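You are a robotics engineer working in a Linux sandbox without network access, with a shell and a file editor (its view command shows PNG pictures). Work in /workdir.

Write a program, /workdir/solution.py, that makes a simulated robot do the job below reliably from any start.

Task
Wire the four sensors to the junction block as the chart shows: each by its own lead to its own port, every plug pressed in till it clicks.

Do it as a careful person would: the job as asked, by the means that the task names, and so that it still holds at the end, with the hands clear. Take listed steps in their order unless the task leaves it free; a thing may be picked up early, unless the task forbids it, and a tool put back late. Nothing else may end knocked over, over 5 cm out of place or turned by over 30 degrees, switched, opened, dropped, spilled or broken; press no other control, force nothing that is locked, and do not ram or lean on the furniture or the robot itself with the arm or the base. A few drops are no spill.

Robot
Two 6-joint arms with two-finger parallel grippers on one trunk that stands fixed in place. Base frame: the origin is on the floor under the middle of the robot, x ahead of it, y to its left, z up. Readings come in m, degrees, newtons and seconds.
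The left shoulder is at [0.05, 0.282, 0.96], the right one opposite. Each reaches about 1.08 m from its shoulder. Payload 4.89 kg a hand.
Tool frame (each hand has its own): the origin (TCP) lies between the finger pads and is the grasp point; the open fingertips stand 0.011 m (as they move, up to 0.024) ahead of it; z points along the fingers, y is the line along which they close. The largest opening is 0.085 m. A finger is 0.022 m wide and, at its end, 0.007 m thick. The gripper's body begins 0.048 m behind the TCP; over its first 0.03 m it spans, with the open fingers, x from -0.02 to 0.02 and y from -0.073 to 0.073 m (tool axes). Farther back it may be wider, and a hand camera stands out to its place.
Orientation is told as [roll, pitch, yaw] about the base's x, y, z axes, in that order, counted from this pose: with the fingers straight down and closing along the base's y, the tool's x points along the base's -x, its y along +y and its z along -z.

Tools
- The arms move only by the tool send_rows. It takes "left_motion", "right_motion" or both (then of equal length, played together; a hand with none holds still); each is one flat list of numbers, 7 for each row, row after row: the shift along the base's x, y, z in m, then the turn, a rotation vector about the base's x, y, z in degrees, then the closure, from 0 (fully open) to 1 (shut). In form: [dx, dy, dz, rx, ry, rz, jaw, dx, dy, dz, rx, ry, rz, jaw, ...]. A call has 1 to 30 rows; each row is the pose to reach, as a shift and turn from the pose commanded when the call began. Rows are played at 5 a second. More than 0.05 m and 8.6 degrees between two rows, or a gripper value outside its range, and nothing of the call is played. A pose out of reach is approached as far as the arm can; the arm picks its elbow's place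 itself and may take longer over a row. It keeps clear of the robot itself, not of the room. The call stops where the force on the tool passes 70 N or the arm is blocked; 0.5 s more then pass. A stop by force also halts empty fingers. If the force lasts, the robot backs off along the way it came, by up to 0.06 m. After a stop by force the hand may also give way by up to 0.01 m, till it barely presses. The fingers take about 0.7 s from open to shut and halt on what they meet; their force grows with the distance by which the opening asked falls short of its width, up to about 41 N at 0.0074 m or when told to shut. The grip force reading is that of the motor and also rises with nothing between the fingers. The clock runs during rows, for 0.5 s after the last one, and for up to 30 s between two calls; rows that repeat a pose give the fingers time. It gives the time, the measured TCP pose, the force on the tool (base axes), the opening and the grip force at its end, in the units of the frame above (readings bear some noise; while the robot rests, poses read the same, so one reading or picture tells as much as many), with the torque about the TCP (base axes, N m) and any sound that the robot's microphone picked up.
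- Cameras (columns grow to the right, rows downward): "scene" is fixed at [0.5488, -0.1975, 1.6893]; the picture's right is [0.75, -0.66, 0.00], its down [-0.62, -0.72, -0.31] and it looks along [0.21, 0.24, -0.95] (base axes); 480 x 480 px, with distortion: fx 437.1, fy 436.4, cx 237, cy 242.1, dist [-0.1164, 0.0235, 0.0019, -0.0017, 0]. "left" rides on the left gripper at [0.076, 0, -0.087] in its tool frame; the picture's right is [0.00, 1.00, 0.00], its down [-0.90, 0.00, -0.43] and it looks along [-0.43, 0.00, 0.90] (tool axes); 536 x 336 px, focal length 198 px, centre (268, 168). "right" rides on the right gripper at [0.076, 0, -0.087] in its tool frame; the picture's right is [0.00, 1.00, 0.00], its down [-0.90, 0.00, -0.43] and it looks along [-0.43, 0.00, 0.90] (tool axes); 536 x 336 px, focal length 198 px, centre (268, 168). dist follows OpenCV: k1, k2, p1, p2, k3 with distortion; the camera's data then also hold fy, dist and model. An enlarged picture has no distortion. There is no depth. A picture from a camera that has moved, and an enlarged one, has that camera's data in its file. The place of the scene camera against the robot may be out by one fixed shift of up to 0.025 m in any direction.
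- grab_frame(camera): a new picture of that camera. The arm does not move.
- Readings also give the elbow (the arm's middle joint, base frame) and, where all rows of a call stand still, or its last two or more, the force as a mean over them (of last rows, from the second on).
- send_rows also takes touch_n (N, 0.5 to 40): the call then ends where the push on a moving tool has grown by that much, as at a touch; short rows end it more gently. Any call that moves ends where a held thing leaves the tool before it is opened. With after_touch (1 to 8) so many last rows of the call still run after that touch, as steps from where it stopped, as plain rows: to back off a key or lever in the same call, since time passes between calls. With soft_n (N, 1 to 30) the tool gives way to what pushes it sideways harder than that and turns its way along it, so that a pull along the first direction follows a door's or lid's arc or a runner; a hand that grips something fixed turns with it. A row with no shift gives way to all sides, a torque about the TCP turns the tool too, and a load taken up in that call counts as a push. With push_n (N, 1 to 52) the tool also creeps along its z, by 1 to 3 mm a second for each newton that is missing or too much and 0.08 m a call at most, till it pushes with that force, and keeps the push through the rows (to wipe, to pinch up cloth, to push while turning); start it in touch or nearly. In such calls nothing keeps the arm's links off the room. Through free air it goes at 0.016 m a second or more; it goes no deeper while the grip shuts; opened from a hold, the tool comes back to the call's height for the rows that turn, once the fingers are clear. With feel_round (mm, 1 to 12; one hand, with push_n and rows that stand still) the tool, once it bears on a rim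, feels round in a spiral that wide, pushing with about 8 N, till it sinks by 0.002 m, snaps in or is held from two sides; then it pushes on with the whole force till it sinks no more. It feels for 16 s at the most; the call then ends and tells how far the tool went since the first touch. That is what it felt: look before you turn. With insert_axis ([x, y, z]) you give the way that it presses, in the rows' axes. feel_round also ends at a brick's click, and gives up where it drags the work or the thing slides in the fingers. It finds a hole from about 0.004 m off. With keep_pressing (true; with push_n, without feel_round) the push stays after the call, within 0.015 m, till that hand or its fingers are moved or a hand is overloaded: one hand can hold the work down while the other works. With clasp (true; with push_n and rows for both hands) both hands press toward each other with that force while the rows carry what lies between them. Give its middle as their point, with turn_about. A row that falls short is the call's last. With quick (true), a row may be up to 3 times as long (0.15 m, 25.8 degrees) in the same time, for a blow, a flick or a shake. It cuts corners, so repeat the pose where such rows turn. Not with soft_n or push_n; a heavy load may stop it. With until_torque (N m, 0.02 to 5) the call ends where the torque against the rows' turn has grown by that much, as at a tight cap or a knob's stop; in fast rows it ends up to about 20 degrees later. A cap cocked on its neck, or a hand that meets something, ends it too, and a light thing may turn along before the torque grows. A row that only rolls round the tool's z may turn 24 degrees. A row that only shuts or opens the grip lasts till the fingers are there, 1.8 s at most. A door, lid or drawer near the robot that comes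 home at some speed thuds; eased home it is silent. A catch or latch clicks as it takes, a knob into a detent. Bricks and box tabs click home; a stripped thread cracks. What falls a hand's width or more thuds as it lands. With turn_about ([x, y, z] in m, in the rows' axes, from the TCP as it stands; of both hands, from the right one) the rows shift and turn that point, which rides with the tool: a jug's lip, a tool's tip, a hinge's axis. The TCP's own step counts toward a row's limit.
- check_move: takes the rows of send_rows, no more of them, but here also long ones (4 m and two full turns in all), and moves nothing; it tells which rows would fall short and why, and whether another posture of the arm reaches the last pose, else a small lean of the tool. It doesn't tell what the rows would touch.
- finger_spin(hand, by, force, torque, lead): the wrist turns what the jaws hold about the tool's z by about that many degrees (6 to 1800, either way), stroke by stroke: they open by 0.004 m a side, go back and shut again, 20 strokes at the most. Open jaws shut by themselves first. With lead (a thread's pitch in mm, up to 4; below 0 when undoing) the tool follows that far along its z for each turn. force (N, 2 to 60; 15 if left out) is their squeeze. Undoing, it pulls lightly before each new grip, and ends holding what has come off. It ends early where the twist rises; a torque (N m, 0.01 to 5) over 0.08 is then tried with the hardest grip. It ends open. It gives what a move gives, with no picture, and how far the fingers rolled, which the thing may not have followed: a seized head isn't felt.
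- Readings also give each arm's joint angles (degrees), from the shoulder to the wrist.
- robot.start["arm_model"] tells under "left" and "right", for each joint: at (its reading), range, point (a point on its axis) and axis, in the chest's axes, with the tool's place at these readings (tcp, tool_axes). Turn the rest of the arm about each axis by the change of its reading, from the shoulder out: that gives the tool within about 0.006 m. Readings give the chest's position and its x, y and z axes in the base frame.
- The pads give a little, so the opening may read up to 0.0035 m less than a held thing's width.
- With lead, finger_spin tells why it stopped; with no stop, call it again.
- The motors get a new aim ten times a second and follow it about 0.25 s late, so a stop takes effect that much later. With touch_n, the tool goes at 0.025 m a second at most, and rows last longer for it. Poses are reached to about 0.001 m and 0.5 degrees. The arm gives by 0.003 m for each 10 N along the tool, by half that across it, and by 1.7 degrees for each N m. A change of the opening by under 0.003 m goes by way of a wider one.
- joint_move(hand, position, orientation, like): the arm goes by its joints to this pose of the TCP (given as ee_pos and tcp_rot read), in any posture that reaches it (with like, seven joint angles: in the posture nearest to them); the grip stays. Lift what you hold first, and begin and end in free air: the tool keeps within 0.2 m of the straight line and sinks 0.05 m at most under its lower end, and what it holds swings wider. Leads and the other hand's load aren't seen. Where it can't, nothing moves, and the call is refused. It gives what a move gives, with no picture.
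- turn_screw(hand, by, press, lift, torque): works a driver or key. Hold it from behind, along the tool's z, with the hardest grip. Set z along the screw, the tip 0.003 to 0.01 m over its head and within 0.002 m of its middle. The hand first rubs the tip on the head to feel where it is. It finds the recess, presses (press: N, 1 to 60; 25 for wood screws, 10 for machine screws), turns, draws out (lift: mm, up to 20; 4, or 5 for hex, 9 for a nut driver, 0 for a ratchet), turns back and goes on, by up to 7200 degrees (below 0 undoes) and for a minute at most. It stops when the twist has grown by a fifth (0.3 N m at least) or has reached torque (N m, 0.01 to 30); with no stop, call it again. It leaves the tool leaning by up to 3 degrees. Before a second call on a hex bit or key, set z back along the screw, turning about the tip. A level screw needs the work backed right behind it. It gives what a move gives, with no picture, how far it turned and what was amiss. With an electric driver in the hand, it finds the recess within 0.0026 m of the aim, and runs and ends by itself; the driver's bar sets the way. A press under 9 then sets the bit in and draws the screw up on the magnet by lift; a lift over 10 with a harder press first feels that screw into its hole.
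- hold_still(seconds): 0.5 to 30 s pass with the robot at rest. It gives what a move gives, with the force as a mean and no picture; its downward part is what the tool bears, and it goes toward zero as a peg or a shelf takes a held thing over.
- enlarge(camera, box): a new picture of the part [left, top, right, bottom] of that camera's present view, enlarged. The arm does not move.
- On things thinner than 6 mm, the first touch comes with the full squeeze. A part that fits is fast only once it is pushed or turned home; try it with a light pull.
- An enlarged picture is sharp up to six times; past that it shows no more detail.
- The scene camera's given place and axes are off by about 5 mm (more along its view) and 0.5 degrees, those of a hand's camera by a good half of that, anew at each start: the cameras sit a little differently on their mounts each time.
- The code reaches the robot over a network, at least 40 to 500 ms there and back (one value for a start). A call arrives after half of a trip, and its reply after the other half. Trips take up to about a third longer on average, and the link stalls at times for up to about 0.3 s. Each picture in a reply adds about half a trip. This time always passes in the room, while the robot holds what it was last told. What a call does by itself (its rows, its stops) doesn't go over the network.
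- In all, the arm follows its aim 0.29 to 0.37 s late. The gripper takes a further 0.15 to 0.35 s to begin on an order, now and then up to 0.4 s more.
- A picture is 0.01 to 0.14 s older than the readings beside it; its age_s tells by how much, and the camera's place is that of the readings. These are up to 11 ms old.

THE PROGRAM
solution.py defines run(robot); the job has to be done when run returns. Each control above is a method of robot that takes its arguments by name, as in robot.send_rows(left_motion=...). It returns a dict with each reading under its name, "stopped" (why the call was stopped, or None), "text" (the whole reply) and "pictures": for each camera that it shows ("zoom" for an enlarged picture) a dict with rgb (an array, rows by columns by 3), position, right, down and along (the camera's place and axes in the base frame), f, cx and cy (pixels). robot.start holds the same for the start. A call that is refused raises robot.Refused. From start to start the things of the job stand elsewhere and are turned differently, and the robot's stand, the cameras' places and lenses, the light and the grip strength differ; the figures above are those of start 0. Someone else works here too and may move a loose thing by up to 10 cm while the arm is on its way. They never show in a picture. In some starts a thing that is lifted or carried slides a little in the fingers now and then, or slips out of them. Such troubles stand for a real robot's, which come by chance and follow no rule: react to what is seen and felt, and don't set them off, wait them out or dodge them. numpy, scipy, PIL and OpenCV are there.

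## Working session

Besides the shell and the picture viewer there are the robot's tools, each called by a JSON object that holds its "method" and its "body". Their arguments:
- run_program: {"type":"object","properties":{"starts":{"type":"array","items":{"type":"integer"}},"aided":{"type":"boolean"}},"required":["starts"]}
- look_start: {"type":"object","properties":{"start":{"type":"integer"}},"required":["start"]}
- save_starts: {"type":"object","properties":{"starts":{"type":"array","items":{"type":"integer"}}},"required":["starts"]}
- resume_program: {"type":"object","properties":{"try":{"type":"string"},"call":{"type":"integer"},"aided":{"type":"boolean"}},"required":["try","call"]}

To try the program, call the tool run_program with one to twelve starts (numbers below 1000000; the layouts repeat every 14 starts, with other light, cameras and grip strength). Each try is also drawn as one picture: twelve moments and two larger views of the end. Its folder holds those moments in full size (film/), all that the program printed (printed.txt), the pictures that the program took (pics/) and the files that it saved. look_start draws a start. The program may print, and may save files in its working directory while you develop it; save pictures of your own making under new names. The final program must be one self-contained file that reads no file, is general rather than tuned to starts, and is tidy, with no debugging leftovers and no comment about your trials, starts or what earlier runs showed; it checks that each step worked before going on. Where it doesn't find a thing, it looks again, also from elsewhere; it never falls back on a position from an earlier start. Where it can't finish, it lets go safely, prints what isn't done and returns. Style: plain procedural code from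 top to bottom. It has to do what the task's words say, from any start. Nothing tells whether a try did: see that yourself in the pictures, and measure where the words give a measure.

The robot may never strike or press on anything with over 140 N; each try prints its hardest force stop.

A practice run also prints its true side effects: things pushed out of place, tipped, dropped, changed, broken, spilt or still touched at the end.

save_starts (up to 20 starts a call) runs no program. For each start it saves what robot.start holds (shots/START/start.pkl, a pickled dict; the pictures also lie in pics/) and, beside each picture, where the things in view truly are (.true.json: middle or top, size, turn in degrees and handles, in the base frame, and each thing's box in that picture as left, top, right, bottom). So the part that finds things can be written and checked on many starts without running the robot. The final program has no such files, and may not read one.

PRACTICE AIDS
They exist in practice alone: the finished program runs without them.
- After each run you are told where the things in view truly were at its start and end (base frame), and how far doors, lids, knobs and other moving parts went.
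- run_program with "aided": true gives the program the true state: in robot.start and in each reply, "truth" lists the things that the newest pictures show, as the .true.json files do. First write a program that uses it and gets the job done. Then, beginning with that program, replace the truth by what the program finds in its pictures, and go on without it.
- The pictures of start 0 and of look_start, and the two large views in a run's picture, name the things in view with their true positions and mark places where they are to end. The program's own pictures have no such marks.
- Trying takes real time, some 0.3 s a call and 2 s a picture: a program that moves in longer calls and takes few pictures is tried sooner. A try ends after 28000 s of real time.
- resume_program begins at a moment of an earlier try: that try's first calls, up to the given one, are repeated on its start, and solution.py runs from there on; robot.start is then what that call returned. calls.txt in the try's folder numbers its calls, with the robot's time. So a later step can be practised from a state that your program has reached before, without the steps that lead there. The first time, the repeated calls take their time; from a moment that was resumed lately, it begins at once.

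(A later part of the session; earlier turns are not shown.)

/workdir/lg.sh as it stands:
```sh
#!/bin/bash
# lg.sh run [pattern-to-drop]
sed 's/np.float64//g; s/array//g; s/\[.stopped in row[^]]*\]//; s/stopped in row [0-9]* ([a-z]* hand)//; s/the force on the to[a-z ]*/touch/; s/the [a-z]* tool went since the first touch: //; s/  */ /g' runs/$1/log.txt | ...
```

```bash
cd /workdir && ./lg.sh 013_start0 | head -150 | cut -c1-220
```

```text
sensors 0.0673 {'middle': ([0.8347, 0.1341, 0.7885]), 'yaw': (-0.15903615010968192)} [-0.0029 0.001 -0.0072 -0.0006 -0. -0. ]
block 0.0476 {'middle': ([ 0.8359, -0.1362, 0.7892]), 'yaw': (0.13190952740849712)} [ 0.0006 -0.0024 0.0009 0.0011 0.001 0.0002]
yellow 0.0 [(0.97, ([0.7226, 0.2465])), (0.96, ([ 0.726 , -0.2822]))] [(True, 0.0012), (True, -0.0076)]
orange 0.3527 [(0.97, ([ 0.6319, -0.1831])), (0.95, ([0.7462, 0.3319]))] [(True, 0.0245), (False, 0.0245)]
green 0.0 [(0.96, ([0.6957, 0.2739])), (0.95, ([ 0.707 , -0.2536]))] [(True, 0.0019), (True, 0.0017)]
blue 0.0 [(0.97, ([ 0.6231, -0.2799])), (0.96, ([0.6289, 0.2525]))] [(True, 0.0245), (True, 0.0245)]
===== blue
 down [-0.0008 -0.0024 -0.0007] True t60 p[0.6273, 0.2316, 0.766] r[0.1, 29.9, -91.2] F[-1.3, -0.3, 0.5] gap0.0304 : touch
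 left held
 travel: ['right hand out of reach, approached as far as the arm can: row 7 (row 7: the arm']
 right missed
 down [-0.001 0. -0.0008] True t85 p[0.6218, -0.2627, 0.766] r[-0.2, 30.2, 90.2] F[-0.3, -0.6, -0.3] gap0.0304 : the force on the t 
 right held
 see 0.9 0.0 -0.0 0.95
 see 0.8 -0.2 -1.9 0.95
 hold left true-est a,y,n [ 0.7 0.2 -0.3] tilt 1 est 180
 touch [0.0002 0.0003 0.0141] t104 p[0.8156, 0.1603, 0.824] r[0.0, -60.5, 0.4] F[2.3, 1.6, 1.0] gap0.0147 : touch
 press [0.0002 0.0003 0.0085] t107 p[0.8156, 0.1604, 0.8184] r[-0.3, -60.5, 0.6] F[1.3, 0.9, 1.3] gap0.0147 : touch['heard: snap', 'stopped in row 11 (left hand): the force on the tool changed by as m
 see -0.8 0.0 -0.0 0.4
 see 0.6 8.5 7.2 0.35
 hold right true-est a,y,n [-0.4 -0.1 -0.6] tilt 1 est 180
 touch [-0.0007 0.0006 0.0138] t123 p[0.8156, -0.0578, 0.8202] r[0.4, -60.0, -0.1] F[-0.9, 1.4, 0.7] gap0.0146 : the force on the t 
 press [-0.001 0.0007 0.0083] t127 p[0.8152, -0.0578, 0.8146] r[1.1, -60.4, -0.5] F[-1.0, 2.9, 1.7] gap0.0146 : the force on the t ['heard: snap', 'stopped in row 13 (right hand): touch']
yellow 0.0 [(0.96, ([ 0.7258, -0.2825])), (0.95, ([0.723 , 0.2466]))] [(True, 0.0018), (True, -0.0075)]
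orange 0.3517 [(0.96, ([ 0.6323, -0.1837])), (0.96, ([0.7466, 0.3315]))] [(True, 0.0245), (True, 0.0245)]
green 0.0 [(0.96, ([0.6961, 0.2736])), (0.95, ([ 0.7069, -0.2541]))] [(True, 0.0018), (True, 0.0029)]
===== green
 down [ 0.0005 -0.0006 0.0006] True t152 p[0.6915, 0.2552, 0.7665] r[0.0, 29.8, -99.2] F[-0.9, -0.1, -0.5] gap0.0204 : touch
 left held
 travel: ['right hand out of reach, approached as far as the arm can: row 8 (row 8: the arm']
 right missed
 down [ 0.0002 0.0001 -0.0009] True t178 p[0.7047, -0.2372, 0.7663] r[-0.2, 30.3, 97.8] F[-0.7, 0.4, 0.1] gap0.0206 : the force on the t 
 right held
 see 0.9 -0.0 0.0 0.9
 see 1.0 0.7 1.4 0.9
 hold left true-est a,y,n [ 1. 0.6 -1.2] tilt 1 est 180
 touch [-0.0002 0.0007 0.0143] t197 p[0.8153, 0.057, 0.8222] r[-0.5, -60.8, 0.2] F[-0.7, 0.3, 6.3] gap0.0149 
 press [-0. 0.0003 0.0084] t200 p[0.8152, 0.0565, 0.816] r[-0.2, -61.5, 0.2] F[0.3, 0.0, 2.9] gap0.0149 : touch['heard: snap', 'stopped in row 12 (left hand): the force on the tool changed by as much 
 see -1.3 -0.0 0.0 0.4
 see -1.3 -0.1 -0.2 0.4
 hold right true-est a,y,n [-1.1 -0.6 -0.8] tilt 1 est 180
 touch [-0.0009 0.0009 0.014 ] t217 p[0.8164, -0.1093, 0.8201] r[0.5, -60.1, -0.6] F[-1.0, 1.6, 6.2] gap0.0147 
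 press [-0.001 0.0009 0.0085] t220 p[0.8161, -0.1094, 0.8144] r[0.6, -60.7, -0.6] F[-0.9, 1.1, 2.8] gap0.0147 : the force on the t ['heard: snap', 'stopped in row 11 (right hand): touch']
yellow 0.0 [(0.96, ([ 0.7261, -0.2824])), (0.96, ([0.7228, 0.2461]))] [(True, 0.002), (True, (0.0114))]
orange 0.1294 [(0.96, ([0.7444, 0.3312])), (0.96, ([ 0.6324, -0.1839]))] [(True, 0.0245), (True, 0.0245)]
===== yellow
 down [-0.0022 -0.0001 -0.0006] True t245 p[0.7212, 0.2287, 0.7662] r[0.0, 30.0, -85.5] F[1.9, 0.7, 2.5] gap0.0205 
 left held
 travel: ['right hand out of reach, approached as far as the arm can: row 8 (row 8: the arm']
 right missed
 down [-0.0026 -0.0005 -0.001 ] True t270 p[0.7296, -0.2676, 0.7657] r[0.1, 29.9, 89.2] F[0.0, 0.2, 1.4] gap0.0304 : the force on the t 
 right held
 see 0.7 0.0 0.0 0.9
 see 1.4 4.3 5.8 0.85
 hold left true-est a,y,n [ 1. 0.1 -0.3] tilt 1 est 180
 touch [ 0.0005 -0.0008 0.0199] t288 p[0.817, 0.2113, 0.8275] r[0.7, -60.3, -0.8] F[0.2, 0.3, -0.5] gap0.0147 : touch
 feel [-0.0005 0.0002 0.0098] t292 p[0.8154, 0.2119, 0.8167] r[1.5, -62.2, -0.8] F[-1.4, 0.94, 6.56] gap0.0147 : it sank and bears ag ['[-0.001, -0.0002, -0.0086]', 'heard: snap', 'stopped in row 4 (l
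 press [-0.0006 0.0003 0.0085] t294 p[0.8152, 0.212, 0.8154] r[1.5, -62.4, -0.7] F[1.0, 0.2, 0.0] gap0.0147 : touch
 see -0.9 0.0 0.0 0.65
 see 0.1 3.0 6.3 0.3
 hold right true-est a,y,n [-0.7 -0.3 -0.5] tilt 1 est 180
 touch [0.0001 0.0001 0.0198] t310 p[0.8165, -0.1622, 0.8256] r[0.5, -60.7, -0.3] F[-0.1, 0.3, -0.5] gap0.0146 : touch
 feel [-0.0012 0.0001 0.0127] t319 p[0.8148, -0.1624, 0.818] r[1.8, -62.0, -1.3] F[-0.95, 0.58, 7.14] gap0.0146 : it sank and bears a ['[-0.0017, -0.0008, -0.0028]', 'stopped in row 4 (right hand): it
 press [-0.0013 0.0005 0.0085] t322 p[0.8145, -0.162, 0.8137] r[1.8, -62.5, -1.3] F[0.1, 0.2, 1.7] gap0.0146 : the force on the t ['heard: snap', 'stopped in row 10 (right hand): touch']
orange 0.0 [(0.96, ([ 0.6829, -0.1959])), (0.96, ([0.8132, 0.316 ]))] [(True, (0.0137)), (True, 0.0245)]
===== orange
 down [-0.0024 0.0003 -0.0007] True t347 p[0.8039, 0.2989, 0.7657] r[-0.2, 30.0, -110.6] F[0.0, 0.9, 0.1] gap0.0295 : touch
 left held
 travel: ['right hand out of reach, approached as far as the arm can: row 9 (row 9: the arm']
 right missed
 right cramped
 drawn t369 p[0.6696, 0.4201, 0.808] r[0.3, 30.0, -74.8] F[-0.06, -0.09, -0.48] gap0.0148 
 right cramped
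 drawn t381 p[0.6718, 0.4912, 0.8053] r[-0.1, 30.3, -74.9] F[0.7, -0.6, -0.4] gap0.0148 
 down [ 0.0005 -0.0015 -0.001 ] False t398 p[0.7875, -0.001, 0.7681] r[-0.2, -0.1, 95.9] F[-0.2, -0.3, -0.6] gap0.0205 
 right held
 spot [0.7203 0.094 0.7459] 0.0349 0.4204 0.0004
 set down t408 p[0.7194, 0.0898, 0.7687] r[-0.1, 0.1, 97.5] F[0.2, -1.1, 0.0] gap0.0148 
 right cramped
 drawn t427 p[0.6685, 0.5608, 0.8049] r[-0.2, 30.2, -75.0] F[0.0, 0.31, -0.27] gap0.0148 
 right cramped
 drawn t440 p[0.67, 0.5609, 0.8066] r[0.1, 29.8, -74.8] F[-0.09, -0.02, -0.51] gap0.0148 
 right missed
 drawn t445 p[0.6714, 0.561, 0.8076] r[0.1, 29.8, -75.3] F[-0.3, -0.3, -0.7] gap0.0148 
 right cramped
 drawn t457 p[0.6704, 0.5606, 0.8063] r[-0.2, 30.2, -75.0] F[-0.3, 1.2, -1.0] gap0.0148 
 right cramped
 drawn t469 p[0.6702, 0.5609, 0.8062] r[0.1, 29.8, -74.8] F[0.19, -0.13, -0.08] gap0.0148 
 spot [0.6653 0.579 0.7459] 0.0 0.5222 0.0
 set down t474 p[0.6678, 0.573, 0.7707] r[-0.2, 29.9, -77.3] F[0.7, 0.4, -0.9] gap0.0148 
 stands yellow left [ 0. -0.0001 -0.0004] 0.9062
 stands green left [ 0. 0.0004 -0.0004] 1.0
 stands blue left [ 0. -0.0002 -0.0004] 1.0
 stands yellow right [ 0. -0.0005 -0.0007] 1.0
 stands green right [ 0. 0.0001 -0.0005] 1.0
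 stands blue right [ 0. 0.0001 -0.0007] 1.0
orange 0.0 [(0.94, ([0.7826, 0.0702]))] [(True, (-0.0052))]
===== orange
 right missed
 left cramped
 down [-0.0003 -0.0005 -0.0012] True t529 p[0.6664, 0.5733, 0.7657] r[0.0, 29.9, -77.9] F[0.5, 0.1, 0.6] gap0.0305 : touch
 left held
 travel: ['right hand out of reach, approached as far as the arm can: row 17 (row 17: joint']
 right missed
 right cramped
 drawn t553 p[0.6706, 0.5603, 0.8069] r[0.1, 30.0, -75.2] F[0.15, -0.2, 0.08] gap0.0146 
 right cramped
 drawn t565 p[0.6717, 0.5603, 0.8037] r[0.1, 30.0, -74.7] F[0.4, -0.5, -0.4] gap0.0146 
 right missed
 right cramped
 drawn t580 p[0.6711, 0.5602, 0.8044] r[-0.2, 29.8, -75.2] F[-0.21, 0.1, -0.14] gap0.0146 
 right cramped
 drawn t592 p[0.6693, 0.5601, 0.8054] r[-0.2, 29.8, -75.2] F[0.0, -0.1, -0.15] gap0.0146 
 right missed
 spot [0.7953 0.654 0.7459] 0.0 0.3996 0.0404
 set down t602 p[0.7938, 0.6466, 0.7669] r[0.1, 29.9, -109.0] F[0.8, 0.4, -0.4] gap0.0146 
 stands yellow left [ 0. -0.0002 -0. ] 0.9062
 stands green left [ 0. 0.0004 -0.0001] 1.0
 stands blue left [ 0. -0.0002 -0. ] 0.9688
 stands yellow right [ 0. -0.0006 -0.0004] 1.0
 stands green right [ 0. 0. -0.0002] 0.9688
 stands blue right [ 0. -0.0001 -0.0005] 1.0
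orange 0.0 [(0.95, ([0.7676, 0.1393]))] [(False, (-0.0013))]
===== orange
 down [0.0009 0.0008 0.0043] False t642 p[0.768, 0.151, 0.7728] r[-0.1, 0.4, 93.2] F[-0.6, -0.6, 0.4] gap0.0303 : touch
 left missed
 right missed
 down [-0.001 -0.0005 -0.0003] True t672 p[0.7918, 0.6455, 0.761] r[-0.2, 35.7, -111.4] F[-0.3, -0.3, -0.1] gap0.0305 
 left held
 travel: ['right hand out of reach, approached as far as the arm can: row 16 (row 16: joint']
 right missed
 right missed
 drawn t691 p[0.6714, 0.5588, 0.8048] r[0.1, 30.2, -75.0] F[-0.48, -0.1, -0.04] gap0.015 
 travel: ['right hand out of reach, approached as far as the arm can: row 10 (row 10: joint']
 right cramped
 drawn t707 p[0.6702, 0.5613, 0.8033] r[0.1, 30.2, -75.0] F[-0.9, -0.8, -0.3] gap0.015 
 right missed
 travel: ['right hand out of reach, approached as far as the arm can: row 10 (row 10: joint']
 right cramped
 drawn t726 p[0.6694, 0.5609, 0.8045] r[-0.4, 29.9, -74.8] F[-0.09, 0.02, -0.3] gap0.015 
 travel: ['right hand out of reach, approached as far as the arm can: row 9 (row 9: joint 3']
 right cramped
 drawn t741 p[0.6709, 0.5605, 0.8044] r[0.1, 30.2, -75.0] F[-0.06, 0.01, -0.32] gap0.015 
 right missed
 spot [0.7953 0.654 0.7459] 0.0 0.3986 0.0414
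 set down t750 p[0.7932, 0.6464, 0.7685] r[-0.1, 29.9, -109.1] F[0.6, 0.5, -0.8] gap0.015 
 stands yellow left [ 0. -0.0001 -0.0003] 0.9062
 stands green left [ 0. 0.0002 -0.0004] 1.0
 stands blue left [ 0. -0.0002 -0.0004] 1.0
 stands yellow right [ 0. -0.0003 -0.0005] 1.0
```

```bash
cd /workdir && ls runs/013_start0 runs/013_start0/pics | head -120; sed -n 1,400p runs/013_start0/log.txt | grep -n -A28 "===== orange" | head -60 | cut -c1-200
```

```text
runs/013_start0:
calls.txt
film
film.png
job.pkl
log.txt
pics
printed.txt
solution.py

runs/013_start0/pics:
000_left.json
000_left.png
000_right.json
000_right.png
000_scene.json
000_scene.png
002_zoom.json
002_zoom.png
005_zoom.json
005_zoom.png
007_zoom.json
007_zoom.png
010_zoom.json
010_zoom.png
012_zoom.json
012_zoom.png
016_zoom.json
016_zoom.png
019_zoom.json
019_zoom.png
021_zoom.json
021_zoom.png
024_zoom.json
024_zoom.png
026_zoom.json
026_zoom.png
030_zoom.json
030_zoom.png
031_zoom.json
031_zoom.png
034_zoom.json
034_zoom.png
037_zoom.json
037_zoom.png
046_zoom.json
046_zoom.png
048_zoom.json
048_zoom.png
051_zoom.json
051_zoom.png
053_zoom.json
053_zoom.png
064_zoom.json
064_zoom.png
076_zoom.json
076_zoom.png
087_zoom.json
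087_zoom.png
088_zoom.json
088_zoom.png
091_zoom.json
091_zoom.png
093_zoom.json
093_zoom.png
102_zoom.json
102_zoom.png
104_zoom.json
104_zoom.png
107_zoom.json
107_zoom.png
109_zoom.json
109_zoom.png
119_zoom.json
119_zoom.png
129_zoom.json
129_zoom.png
140_zoom.json
140_zoom.png
141_zoom.json
141_zoom.png
143_zoom.json
143_zoom.png
146_zoom.json
146_zoom.png
152_zoom.json
152_zoom.png
155_zoom.json
155_zoom.png
157_zoom.json
157_zoom.png
159_zoom.json
159_zoom.png
168_zoom.json
168_zoom.png
180_zoom.json
180_zoom.png
191_zoom.json
191_zoom.png
192_zoom.json
192_zoom.png
194_zoom.json
194_zoom.png
197_zoom.json
197_zoom.png
204_zoom.json
204_zoom.png
206_zoom.json
206_zoom.png
209_zoom.json
209_zoom.png
213_zoom.json
213_zoom.png
215_zoom.json
215_zoom.png
220_zoom.json
220_zoom.png
222_zoom.json
222_zoom.png
224_zoom.json
96:===== orange
97-  near [0.8149 0.3154 0.744 ] [ 0.3691  0.9294 -0.0012] 1.0 miss[ 1.7 -1.2 -4. ]
98-  plan True 0.03 0.0087 [-111.6592   29.9316    0.    ]
99-  both [0.8128 0.3157 0.7476] [ 0.3549  0.9349 -0.0071] 1.0 miss[-0.4 -0.9 -0.4]
100-  travel: stopped in row 14 (left hand): the force on the tool changed by as much as was asked; the  ['stopped in row 14 (left hand): the force on the tool changed by as much as was a']
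101-  down [-0.0024  0.0003 -0.0007] True t347 p[0.8039, 0.2989, 0.7657] r[-0.2, 30.0, -110.6] F[0.0, 0.9, 0.1] gap0.0295 stopped in row 14 (left hand): the force on the to ['stopped in row 14 (left h
102-  told [ 6.1375  0.     27.1496] t350 p[0.8037, 0.2989, 0.7678] r[-0.2, 30.0, -110.6] F[-0.29, -0.17, 0.02] gap0.0148  
103-  left held
104-  travel:  ['right hand out of reach, approached as far as the arm can: row 9 (row 9: the arm']
105-  right missed
106-  near [ 0.79   -0.2065  0.7503] [ 0.1086 -0.9941 -0.0006] 1.0 miss[ 0.4 -0.5  2.3]
107-  plan True 0.02 -0.0153 [96.2341 29.9675  0.    ]
108-  right cramped
109-  drawn t369 p[0.6696, 0.4201, 0.808] r[0.3, 30.0, -74.8] F[-0.06, -0.09, -0.48] gap0.0148  
110-  near [ 0.7758 -0.0779  0.7456] [ 0.1612 -0.9848 -0.065 ] 1.0 miss[ 1.8 -0.  -2. ]
111-  plan True 0.026 -0.0045 [99.2967 26.2751  0.    ]
112-  right cramped
113-  drawn t381 p[0.6718, 0.4912, 0.8053] r[-0.1, 30.3, -74.9] F[0.7, -0.6, -0.4] gap0.0148  
114-  near [ 0.7862 -0.0093  0.7524] [ 0.1289 -0.9917  0.0032] 1.0 miss[-0.5 -0.4  5.3]
115-  plan False 0.02 0.0022 [97.4032  0.1813  0.    ]
116-  both [ 0.788  -0.0094  0.748 ] [ 0.1019 -0.9948 -0.0082] 1.0 miss[ 1.4 -0.5  1.1]
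117-  down [ 0.0005 -0.0015 -0.001 ] False t398 p[0.7875, -0.001, 0.7681] r[-0.2, -0.1, 95.9] F[-0.2, -0.3, -0.6] gap0.0205  
118-  told [ 8.1634  0.     20.1292] t399 p[0.7873, -0.0012, 0.7681] r[0.3, 0.3, 95.9] F[-0.84, -0.58, 0.07] gap0.0148  
119-  right held
120-  spot [0.7203 0.094  0.7459] 0.0349 0.4204 0.0004
121-  travel: stopped in row 13 (right hand): the force on the tool changed by as much as was asked; the ['stopped in row 13 (right hand): the force on the tool changed by as much as was ']
122-  set down t408 p[0.7194, 0.0898, 0.7687] r[-0.1, 0.1, 97.5] F[0.2, -1.1, 0.0] gap0.0148  
123-  near [0.786  0.007  0.7435] [-0.0579 -0.9981 -0.019 ] 1.0 miss[ 5.4 -2.  -3.4]
124-  plan False 0.03 -0.0073 [86.6815 -1.0889 -0.    ]
--
150:===== orange
151-  right missed
152-  near [0.778  0.0725 0.7502] [ 0.1998 -0.9797  0.0168] 1.0 miss[-1.2 -0.6  2.1]
153-  plan False 0.02 -0.0012 [101.5293   0.9627   0.    ]
154-  left cramped
155-  near [0.6642 0.5916 0.746 ] [-0.191   0.9806 -0.0442] 1.0 miss[ 0.3 -0.3 -0.8]
156-  plan True 0.03 0.0245 [-78.9796  27.4693  -0.    ]
157-  both [0.663  0.5917 0.748 ] [-0.2074  0.9782 -0.0097] 1.0 miss[-0.8 -0.2  1.1]
158-  travel: stopped in row 14 (left hand): the force on the tool changed by as much as was asked; the  ['stopped in row 14 (left hand): the force on the tool changed by as much as was a']
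159-  down [-0.0003 -0.0005 -0.0012] True t529 p[0.6664, 0.5733, 0.7657] r[0.0, 29.9, -77.9] F[0.5, 0.1, 0.6] gap0.0305 stopped in row 14 (left hand): the force on the to ['stopped in row 14 (left han
160-  told [ 6.9344 -0.     26.4301] t532 p[0.667, 0.5729, 0.7668] r[0.0, 29.9, -77.9] F[-0.11, 0.18, 0.06] gap0.0146  
161-  left held
162-  travel:  ['right hand out of reach, approached as far as the arm can: row 17 (row 17: joint']
163-  right missed
164-  near [0.7816 0.0728 0.7456] [ 0.2328 -0.9718 -0.0381] 1.0 miss[ 2.3 -0.4 -2.2]
165-  plan True 0.02 -0.0048 [103.4741  27.8152   0.    ]
166-  right cramped
167-  drawn t553 p[0.6706, 0.5603, 0.8069] r[0.1, 30.0, -75.2] F[0.15, -0.2, 0.08] gap0.0146  
168-  near [0.7823 0.0663 0.7454] [ 0.2529 -0.9665 -0.0429] 1.0 miss[ 2.8  0.1 -2.3]
169-  plan True 0.02 -0.0049 [104.6644  27.5436   0.    ]
170-  right cramped
171-  drawn t565 p[0.6717, 0.5603, 0.8037] r[0.1, 30.0, -74.7] F[0.4, -0.5, -0.4] gap0.0146  
172-  right missed
173-  near [0.782  0.0651 0.7459] [ 0.2452 -0.9685 -0.0425] 1.0 miss[ 2.6 -0.1 -1.9]
174-  plan True 0.02 -0.0044 [104.2078  27.5625   0.    ]
175-  right cramped
176-  drawn t580 p[0.6711, 0.5602, 0.8044] r[-0.2, 29.8, -75.2] F[-0.21, 0.1, -0.14] gap0.0146  
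177-  near [0.782  0.0653 0.7461] [ 0.2557 -0.9654 -0.052 ] 1.0 miss[ 2.5  0.1 -1.6]
178-  plan True 0.02 -0.0041 [104.8354  27.0185   0.    ]
--
```

View /workdir/runs/013_start0/film.png

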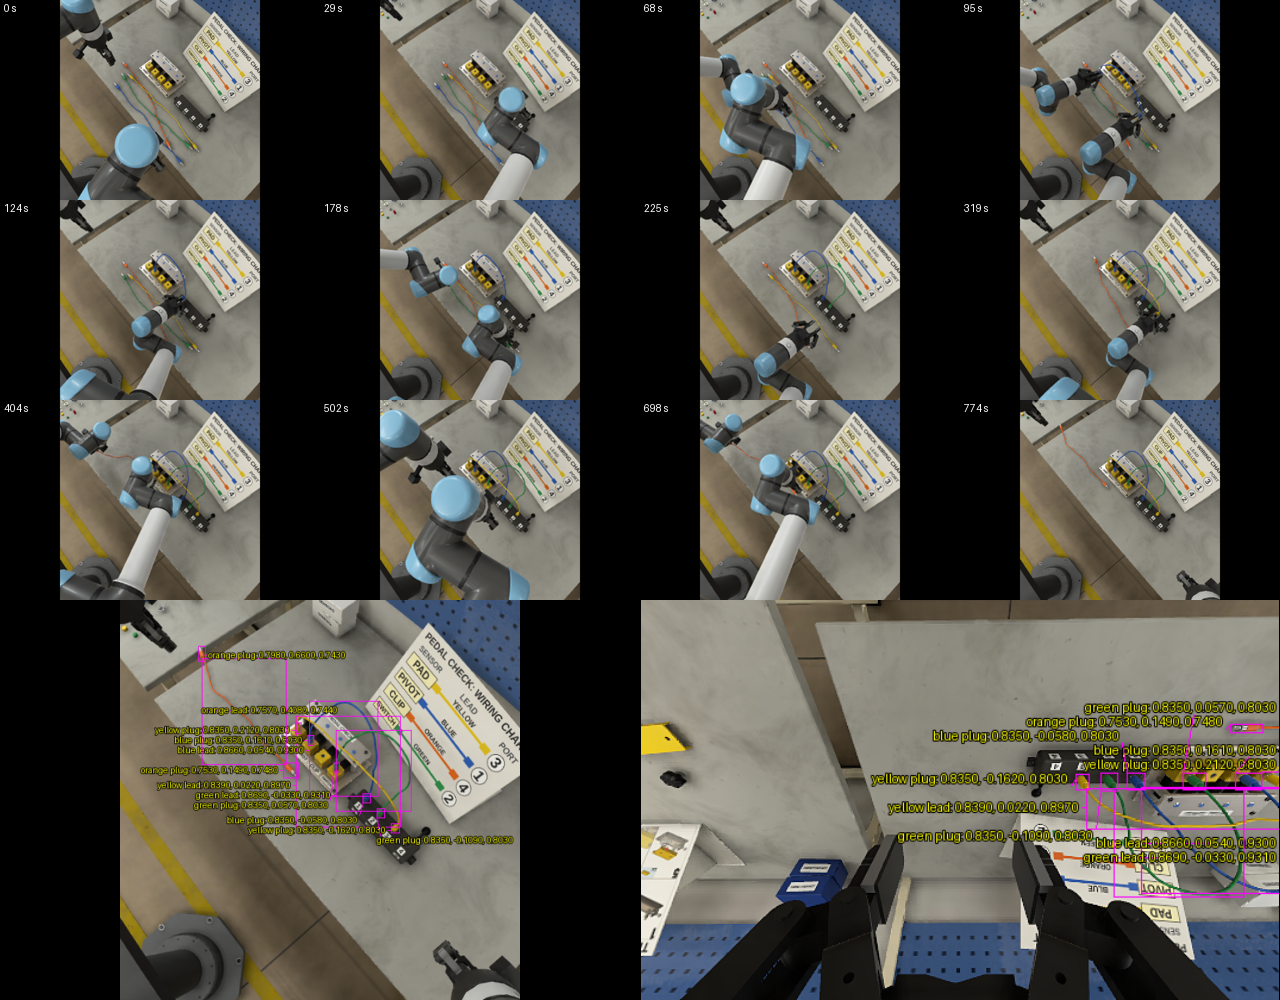

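```bash
cd /workdir && cat mont.py; P=runs/013_start0/pics; ls $P/*.png | sed 's/.*pics\///' | tr '\n' ' '; python3 mont.py v/a.png 3 0.6 $P/191_zoom.png $P/192_zoom.png $P/194_zoom.png $P/197_zoom.png $P/204_zoom.png $P/206_zoom.png $P/209_zoom.png $P/213_zoom.png $P/215_zoom.png $P/220_zoom.png $P/222_zoom.png $P/224_zoom.png
```

```text
import sys, cv2, numpy as np
out=sys.argv[1]; cols=int(sys.argv[2]); sc=float(sys.argv[3]); fs=sys.argv[4:]
ims=[cv2.imread(f) for f in fs]
ims=[cv2.resize(i,None,fx=sc,fy=sc,interpolation=cv2.INTER_CUBIC if sc>1 else cv2.INTER_AREA) for i in ims]
H=max(i.shape[0] for i in ims); W=max(i.shape[1] for i in ims)
rows=(len(ims)+cols-1)//cols
M=np.zeros((rows*H,cols*W,3),np.uint8)
for k,(i,f) in enumerate(zip(ims,fs)):
    cv2.putText(i,f.split('/')[-1][:-4],(3,12),0,0.45,(0,0,255),1)
    M[k//cols*H:k//cols*H+i.shape[0],k%cols*W:k%cols*W+i.shape[1]]=i
cv2.imwrite(out,M)
000_left.png 000_right.png 000_scene.png 002_zoom.png 005_zoom.png 007_zoom.png 010_zoom.png 012_zoom.png 016_zoom.png 019_zoom.png 021_zoom.png 024_zoom.png 026_zoom.png 030_zoom.png 031_zoom.png 034_zoom.png 037_zoom.png 046_zoom.png 048_zoom.png 051_zoom.png 053_zoom.png 064_zoom.png 076_zoom.png 087_zoom.png 088_zoom.png 091_zoom.png 093_zoom.png 102_zoom.png 104_zoom.png 107_zoom.png 109_zoom.png 119_zoom.png 129_zoom.png 140_zoom.png 141_zoom.png 143_zoom.png 146_zoom.png 152_zoom.png 155_zoom.png 157_zoom.png 159_zoom.png 168_zoom.png 180_zoom.png 191_zoom.png 192_zoom.png 194_zoom.png 197_zoom.png 204_zoom.png 206_zoom.png 209_zoom.png 213_zoom.png 215_zoom.png 220_zoom.png 222_zoom.png 224_zoom.png 236_zoom.png 238_zoom.png 243_zoom.png 245_zoom.png 249_zoom.png 253_zoom.png 256_zoom.png 260_zoom.png 262_zoom.png 272_zoom.png 276_zoom.png 279_zoom.png 280_zoom.png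 283_zoom.png 284_zoom.png 286_zoom.png 289_zoom.png 290_zoom.png 292_zoom.png 294_zoom.png 302_zoom.png 304_zoom.png 306_zoom.png 310_zoom.png 313_zoom.png 317_zoom.png 319_zoom.png 321_zoom.png 325_zoom.png 327_zoom.png 332_zoom.png 339_zoom.png 343_zoom.png 347_zoom.png 348_zoom.png 350_zoom.png 352_zoom.png 359_zoom.png 360_zoom.png 362_zoom.png 363_zoom.png 366_zoom.png 368_zoom.png 374_zoom.png 376_zoom.png 380_zoom.png 383_zoom.png 388_zoom.png 390_zoom.png 392_zoom.png 397_zoom.png 399_zoom.png 405_zoom.png 412_zoom.png 416_zoom.png 
```

View /workdir/v/a.png

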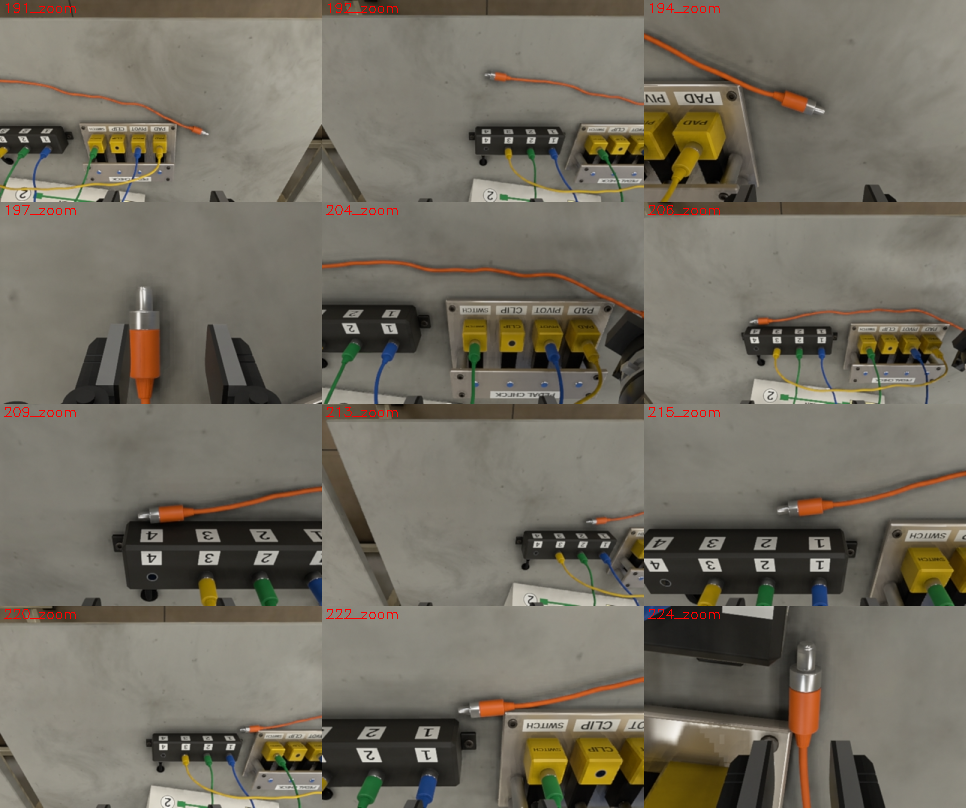

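```bash
cd /workdir && ./lg.sh 013_start5 '^ (over|told|travel: :|aim|end|travel: .right hand out)' | head -84 | cut -c1-170; head -c 600 runs/013_start5/calls.txt; cat runs/013_start5/pics/034_zoom.json
```

```text
sensors 0.0476 {'middle': ([0.8848, 0.0848, 0.7879]), 'yaw': (0.1024275185705396)} [-0.0018 -0.0026 0.0086 0.0006 0.0044 -0.0007]
block 0.047 {'middle': ([ 0.8844, -0.1864, 0.789 ]), 'yaw': (-0.04108960044318358)} [-0.0015 0.0001 -0.0021 -0.0033 -0.0011 -0.0002]
yellow 0.1889 [(0.97, ([ 0.6033, -0.1467])), (0.95, ([0.7951, 0.2947]))] [(True, 0.0245), (True, 0.0245)]
orange 0.0139 [(0.97, ([0.7322, 0.3157])), (0.96, ([ 0.8087, -0.2116]))] [(True, 0.0245), (True, (0.0032))]
green 0.1208 [(0.96, ([0.7435, 0.2049])), (0.95, ([ 0.6861, -0.326 ]))] [(False, 0.0245), (True, 0.0245)]
blue 0.1659 [(0.97, ([0.7537, 0.1328])), (0.97, ([ 0.7777, -0.4017]))] [(True, 0.0026), (True, 0.0245)]
===== orange
 near [0.7332 0.3142 0.7457] [-0.1716 0.9846 -0.0347] 1.0 miss[ 0.2 0.3 -1.1]
 plan True 0.03 0.0245 [-80.1144 28.0109 0. ]
 both [0.7323 0.3146 0.747 ] [-0.1814 0.9834 -0.0073] 1.0 miss[-0.6 0.7 0. ]
 down [ 0.0004 0.0009 -0.0002] True t51 p[0.736, 0.2976, 0.7656] r[0.0, 29.8, -79.9] F[-0.5, 0.5, 0.9] gap0.0304 : touch
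 left held
 travel: ['right hand out of reach, approached as far as the arm can: row 10 (row 10: the a']
 near [0.7755 0.1593 0.7474] [ 0.035 -0.392 0.9193] 0.4062 miss[ 41.2 -143.3 -26.1]
 right missed
 near [ 0.8088 -0.2133 0.7453] [ 0.2797 -0.9588 -0.0502] 1.0 miss[ 1.1 -0.6 -2.4]
 plan True 0.023 0.0035 [106.2642 27.1231 -0. ]
 both [ 0.8073 -0.2136 0.7476] [ 0.2554 -0.9662 -0.035 ] 1.0 miss[-0.2 -0.8 -0.2]
 down [ 0.0001 0.0017 -0.0004] True t74 p[0.8028, -0.1943, 0.766] r[-0.1, 30.3, 104.5] F[0.4, 0.0, 1.0] gap0.0264 : the force on the t 
 right held
 see 0.6 -0.0 0.0 0.4
 see 1.4 4.8 9.5 0.6
 hold left true-est a,y,n [-0.3 0.2 0.8] tilt 6 est 180
 touch [-0. 0.0004 0.0189] t92 p[0.8671, 0.0591, 0.8226] r[0.0, -70.0, 0.2] F[0.3, 0.4, 0.7] gap0.0149 : touch
 feel [-0.0046 -0.0003 0.0145] t100 p[0.8625, 0.0586, 0.8182] r[-0.8, -70.1, 0.7] F[-0.38, 0.23, 6.37] gap0.0149 : the arm was blocked ['[-0.0047, -0.0003, -0.0043]', 'th
 press [-0.0042 -0.0001 0.0157] t103 p[0.8628, 0.0588, 0.8193] r[-1.4, -70.4, 1.4] F[-5.9, 0.4, 2.1] gap0.0149 : the arm was blocked ['the left forearm leant on something
 see 0.1 -0.0 0.0 0.35
 see -1.8 -3.4 -4.9 0.3
 hold left true-est a,y,n [-1.8 0.1 -3.6] tilt 3 est 179
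 touch [ 0.0035 -0.0009 0.0192] t110 p[0.8706, 0.0578, 0.823] r[0.2, -70.1, -0.1] F[0.3, -0.6, 1.8] gap0.0149 : touch['hardest press of base, trunk or arm so far: 83 N', 
 feel [-0.0035 -0. 0.0152] t127 p[0.8637, 0.0589, 0.8191] r[-0.8, -69.7, 0.6] F[0.04, -0.13, 7.5] gap0.0149 ['[-0.0069, 0.0009, -0.0035]', 'hardest press of base, trunk o
 press [-0.0034 0. 0.0136] t130 p[0.8637, 0.059, 0.8174] r[-1.3, -70.0, 1.1] F[-5.8, 0.4, 1.9] gap0.0149 : the arm was blocked ['the left forearm leant on something, up t
 see -0.8 0.0 -0.0 0.25
 see -1.6 -3.0 -0.3 0.65
 hold left true-est a,y,n [-2.4 -0. -2.9] tilt 1 est 179
 touch [-0.0046 0.0001 0.0205] t137 p[0.8597, 0.0587, 0.8229] r[0.0, -69.3, 0.4] F[0.9, -0.5, 0.8] gap0.0149 : touch['hardest press of base, trunk or arm so far: 83 N', '
 feel [-0.0005 -0.0002 0.0151] t143 p[0.8637, 0.0584, 0.8173] r[0.3, -69.9, 0.2] F[-0.85, -0.19, 6.22] gap0.0149 : the arm was blocked ['[0.0038, -0.0002, -0.0059]', 'the
 press [-0.0003 -0.0003 0.0149] t145 p[0.8639, 0.0583, 0.8171] r[0.5, -69.9, 0.0] F[-6.4, 0.7, 3.2] gap0.0149 : the arm was blocked ['the left forearm leant on something,
 spot [0.6796 0.0792 0.7455] 0.0403 0.3827 0.0
 set down t161 p[0.68, 0.0774, 0.7706] r[0.0, 20.5, -71.9] F[0.2, -0.1, -0.4] gap0.0149 ['hardest press of base, trunk or arm so far: 83 N', 'stops so far: 5']
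 near [0.6716 0.0903 0.7449] [-0.3861 0.9218 -0.0348] 1.0 miss[ 0.9 -0.2 -2.9]
 plan True 0.03 0.0205 [-67.2722 28.0065 -0. ]
 both [0.6698 0.0908 0.7479] [-0.4015 0.9159 0.0043] 1.0 miss[-0.8 0.3 -0.1]
 down [ 0.001 0.0006 -0.001 ] True t180 p[0.6781, 0.0747, 0.7658] r[0.0, 29.9, -66.2] F[-0.2, -0.2, 0.2] gap0.0302 : touch['hardest press of base, trunk or arm so far: 83
 left held
 see 0.1 0.0 -0.0 0.65
 see 0.3 0.6 0.7 0.65
 hold left true-est a,y,n [-0.5 -0.2 -0.7] tilt 1 est 180
 touch [-0.0008 -0.0003 0.0143] t197 p[0.8646, 0.0585, 0.8202] r[-0.3, -60.4, 0.5] F[-1.8, 3.1, 5.3] gap0.0147 ['hardest press of base, trunk or arm so far: 83 N', 'stops
 press [-0.0003 -0.0001 0.008 ] t200 p[0.8649, 0.0587, 0.8136] r[-0.7, -61.2, 1.0] F[1.3, 0.9, 3.6] gap0.0147 : touch['heard: snap', 'hardest press of base, trunk or arm 
 see -0.3 0.0 0.0 0.9
 see -0.1 1.5 2.3 0.85
 hold right true-est a,y,n [ 0.2 0. -0.2] tilt 0 est 180
 touch [0.0005 0.0008 0.0141] t214 p[0.8653, -0.2636, 0.8227] r[0.3, -59.8, -0.2] F[0.7, 2.0, 3.5] gap0.0148 ['hardest press of base, trunk or arm so far: 83 N', 'stops s
 press [0.0007 0.001 0.0078] t217 p[0.8653, -0.2634, 0.8161] r[0.0, -60.5, 0.0] F[-1.8, -0.5, 3.7] gap0.0148 : the force on the t ['heard: snap', 'hardest press of base, 
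yellow 0.0 [(0.97, ([ 0.6031, -0.1463])), (0.95, ([0.795 , 0.2958]))] [(True, 0.0245), (True, 0.0245)]
green 0.1202 [(0.97, ([0.7401, 0.2061])), (0.95, ([ 0.6885, -0.3259]))] [(True, 0.0245), (True, 0.0245)]
blue 0.1666 [(0.97, ([0.7538, 0.1328])), (0.97, ([ 0.778 , -0.4015]))] [(True, 0.0037), (True, 0.0245)]
===== yellow
 near [0.7937 0.2942 0.7471] [-0.0203 0.9996 -0.0217] 1.0 miss[-0.2 0.2 -0.7]
 plan True 0.03 0.0245 [-88.8369 28.7547 0. ]
 both [0.7939 0.2944 0.7465] [-0.0247 0.9995 -0.0189] 1.0 miss[ 0.1 0.4 -1.4]
 down [ 0.001 -0.0002 0.0006] True t238 p[0.7954, 0.276, 0.766] r[-0.1, 30.1, -88.8] F[-0.5, 0.2, 0.9] gap0.0304 : touch['hardest press of base, trunk or arm so far: 83 N
 left held
 travel: ['right hand out of reach, approached as far as the arm can: row 10 (row 10: the a', 'hardest press of base, trunk or arm so far: 83 N', 'stops so far: 5']
 right missed
 right missed
 right missed
 drawn t261 p[0.7216, 0.4407, 0.8023] r[0.4, 29.9, -75.1] F[-0.47, 0.57, 0.19] gap0.0148 ['hardest press of base, trunk or arm so far: 83 N', 'stops so far: 5']
 right missed
 right missed
 right missed
 drawn t273 p[0.7181, 0.5117, 0.8059] r[0.0, 30.4, -74.9] F[-0.02, -0.04, -0.23] gap0.0148 ['hardest press of base, trunk or arm so far: 83 N', 'stops so far: 5']
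 right missed
 right missed
 spot [0.8446 0.6042 0.7455] 0.0 0.399 0.041
 set down t284 p[0.8427, 0.5979, 0.7667] r[-0.1, 29.9, -109.1] F[0.0, 0.1, -0.6] gap0.0148 ['hardest press of base, trunk or arm so far: 83 N', 'stops so far: 5']
green 0.0 [(0.96, ([0.7373, 0.2052])), (0.94, ([ 0.6886, -0.3258]))] [(True, 0.0245), (True, 0.0245)]
blue 0.0 [(0.97, ([ 0.7781, -0.3974])), (0.95, ([0.7355, 0.1353]))] [(False, 0.0245), (True, 0.0245)]
===== green
 near [0.7377 0.2045 0.7432] [ 0.2213 0.9721 -0.0777] 1.0 miss[ 1.4 -0.3 -4.3]
 plan True 0.03 0.0245 [-102.8276 25.5442 0. ]
 both [0.7357 0.2051 0.7456] [ 0.1718 0.9825 -0.0725] 1.0 miss[-0.3 0.2 -2. ]
 down [ 0.0004 -0.0011 0.0011] True t305 p[0.7332, 0.1874, 0.7668] r[0.1, 26.2, -100.0] F[0.5, 0.4, -0.6] gap0.0303 ['hardest press of base, trunk or arm so far: 83 N', '
1 1.9 s send_rows
2 2.0 s enlarge
3 6.5 s send_rows
4 6.7 s enlarge
5 8.9 s send_rows
6 9.0 s enlarge
7 11.4 s send_rows
8 11.5 s enlarge
9 13.9 s send_rows
10 14.0 s enlarge
11 18.0 s send_rows
12 20.2 s send_rows
13 20.3 s enlarge
14 23.9 s send_rows
15 24.0 s enlarge
16 26.2 s send_rows
17 26.3 s enlarge
18 28.7 s send_rows
19 28.8 s enlarge
20 31.2 s send_rows
21 31.4 s enlarge
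22 35.1 s send_rows
23 37.7 s send_rows
24 38.0 s enlarge
25 38.6 s enlarge
26 41.8 s send_rows
27 41.9 s enlarge
28 46.1 s send_rows
29 46.2 s enlarge
30 47.7 s send_rows
31 51.2 s send_rows
32 52.1 s send_rows
33 cat: runs/013_start5/pics/034_zoom.json: No such file or directory
```

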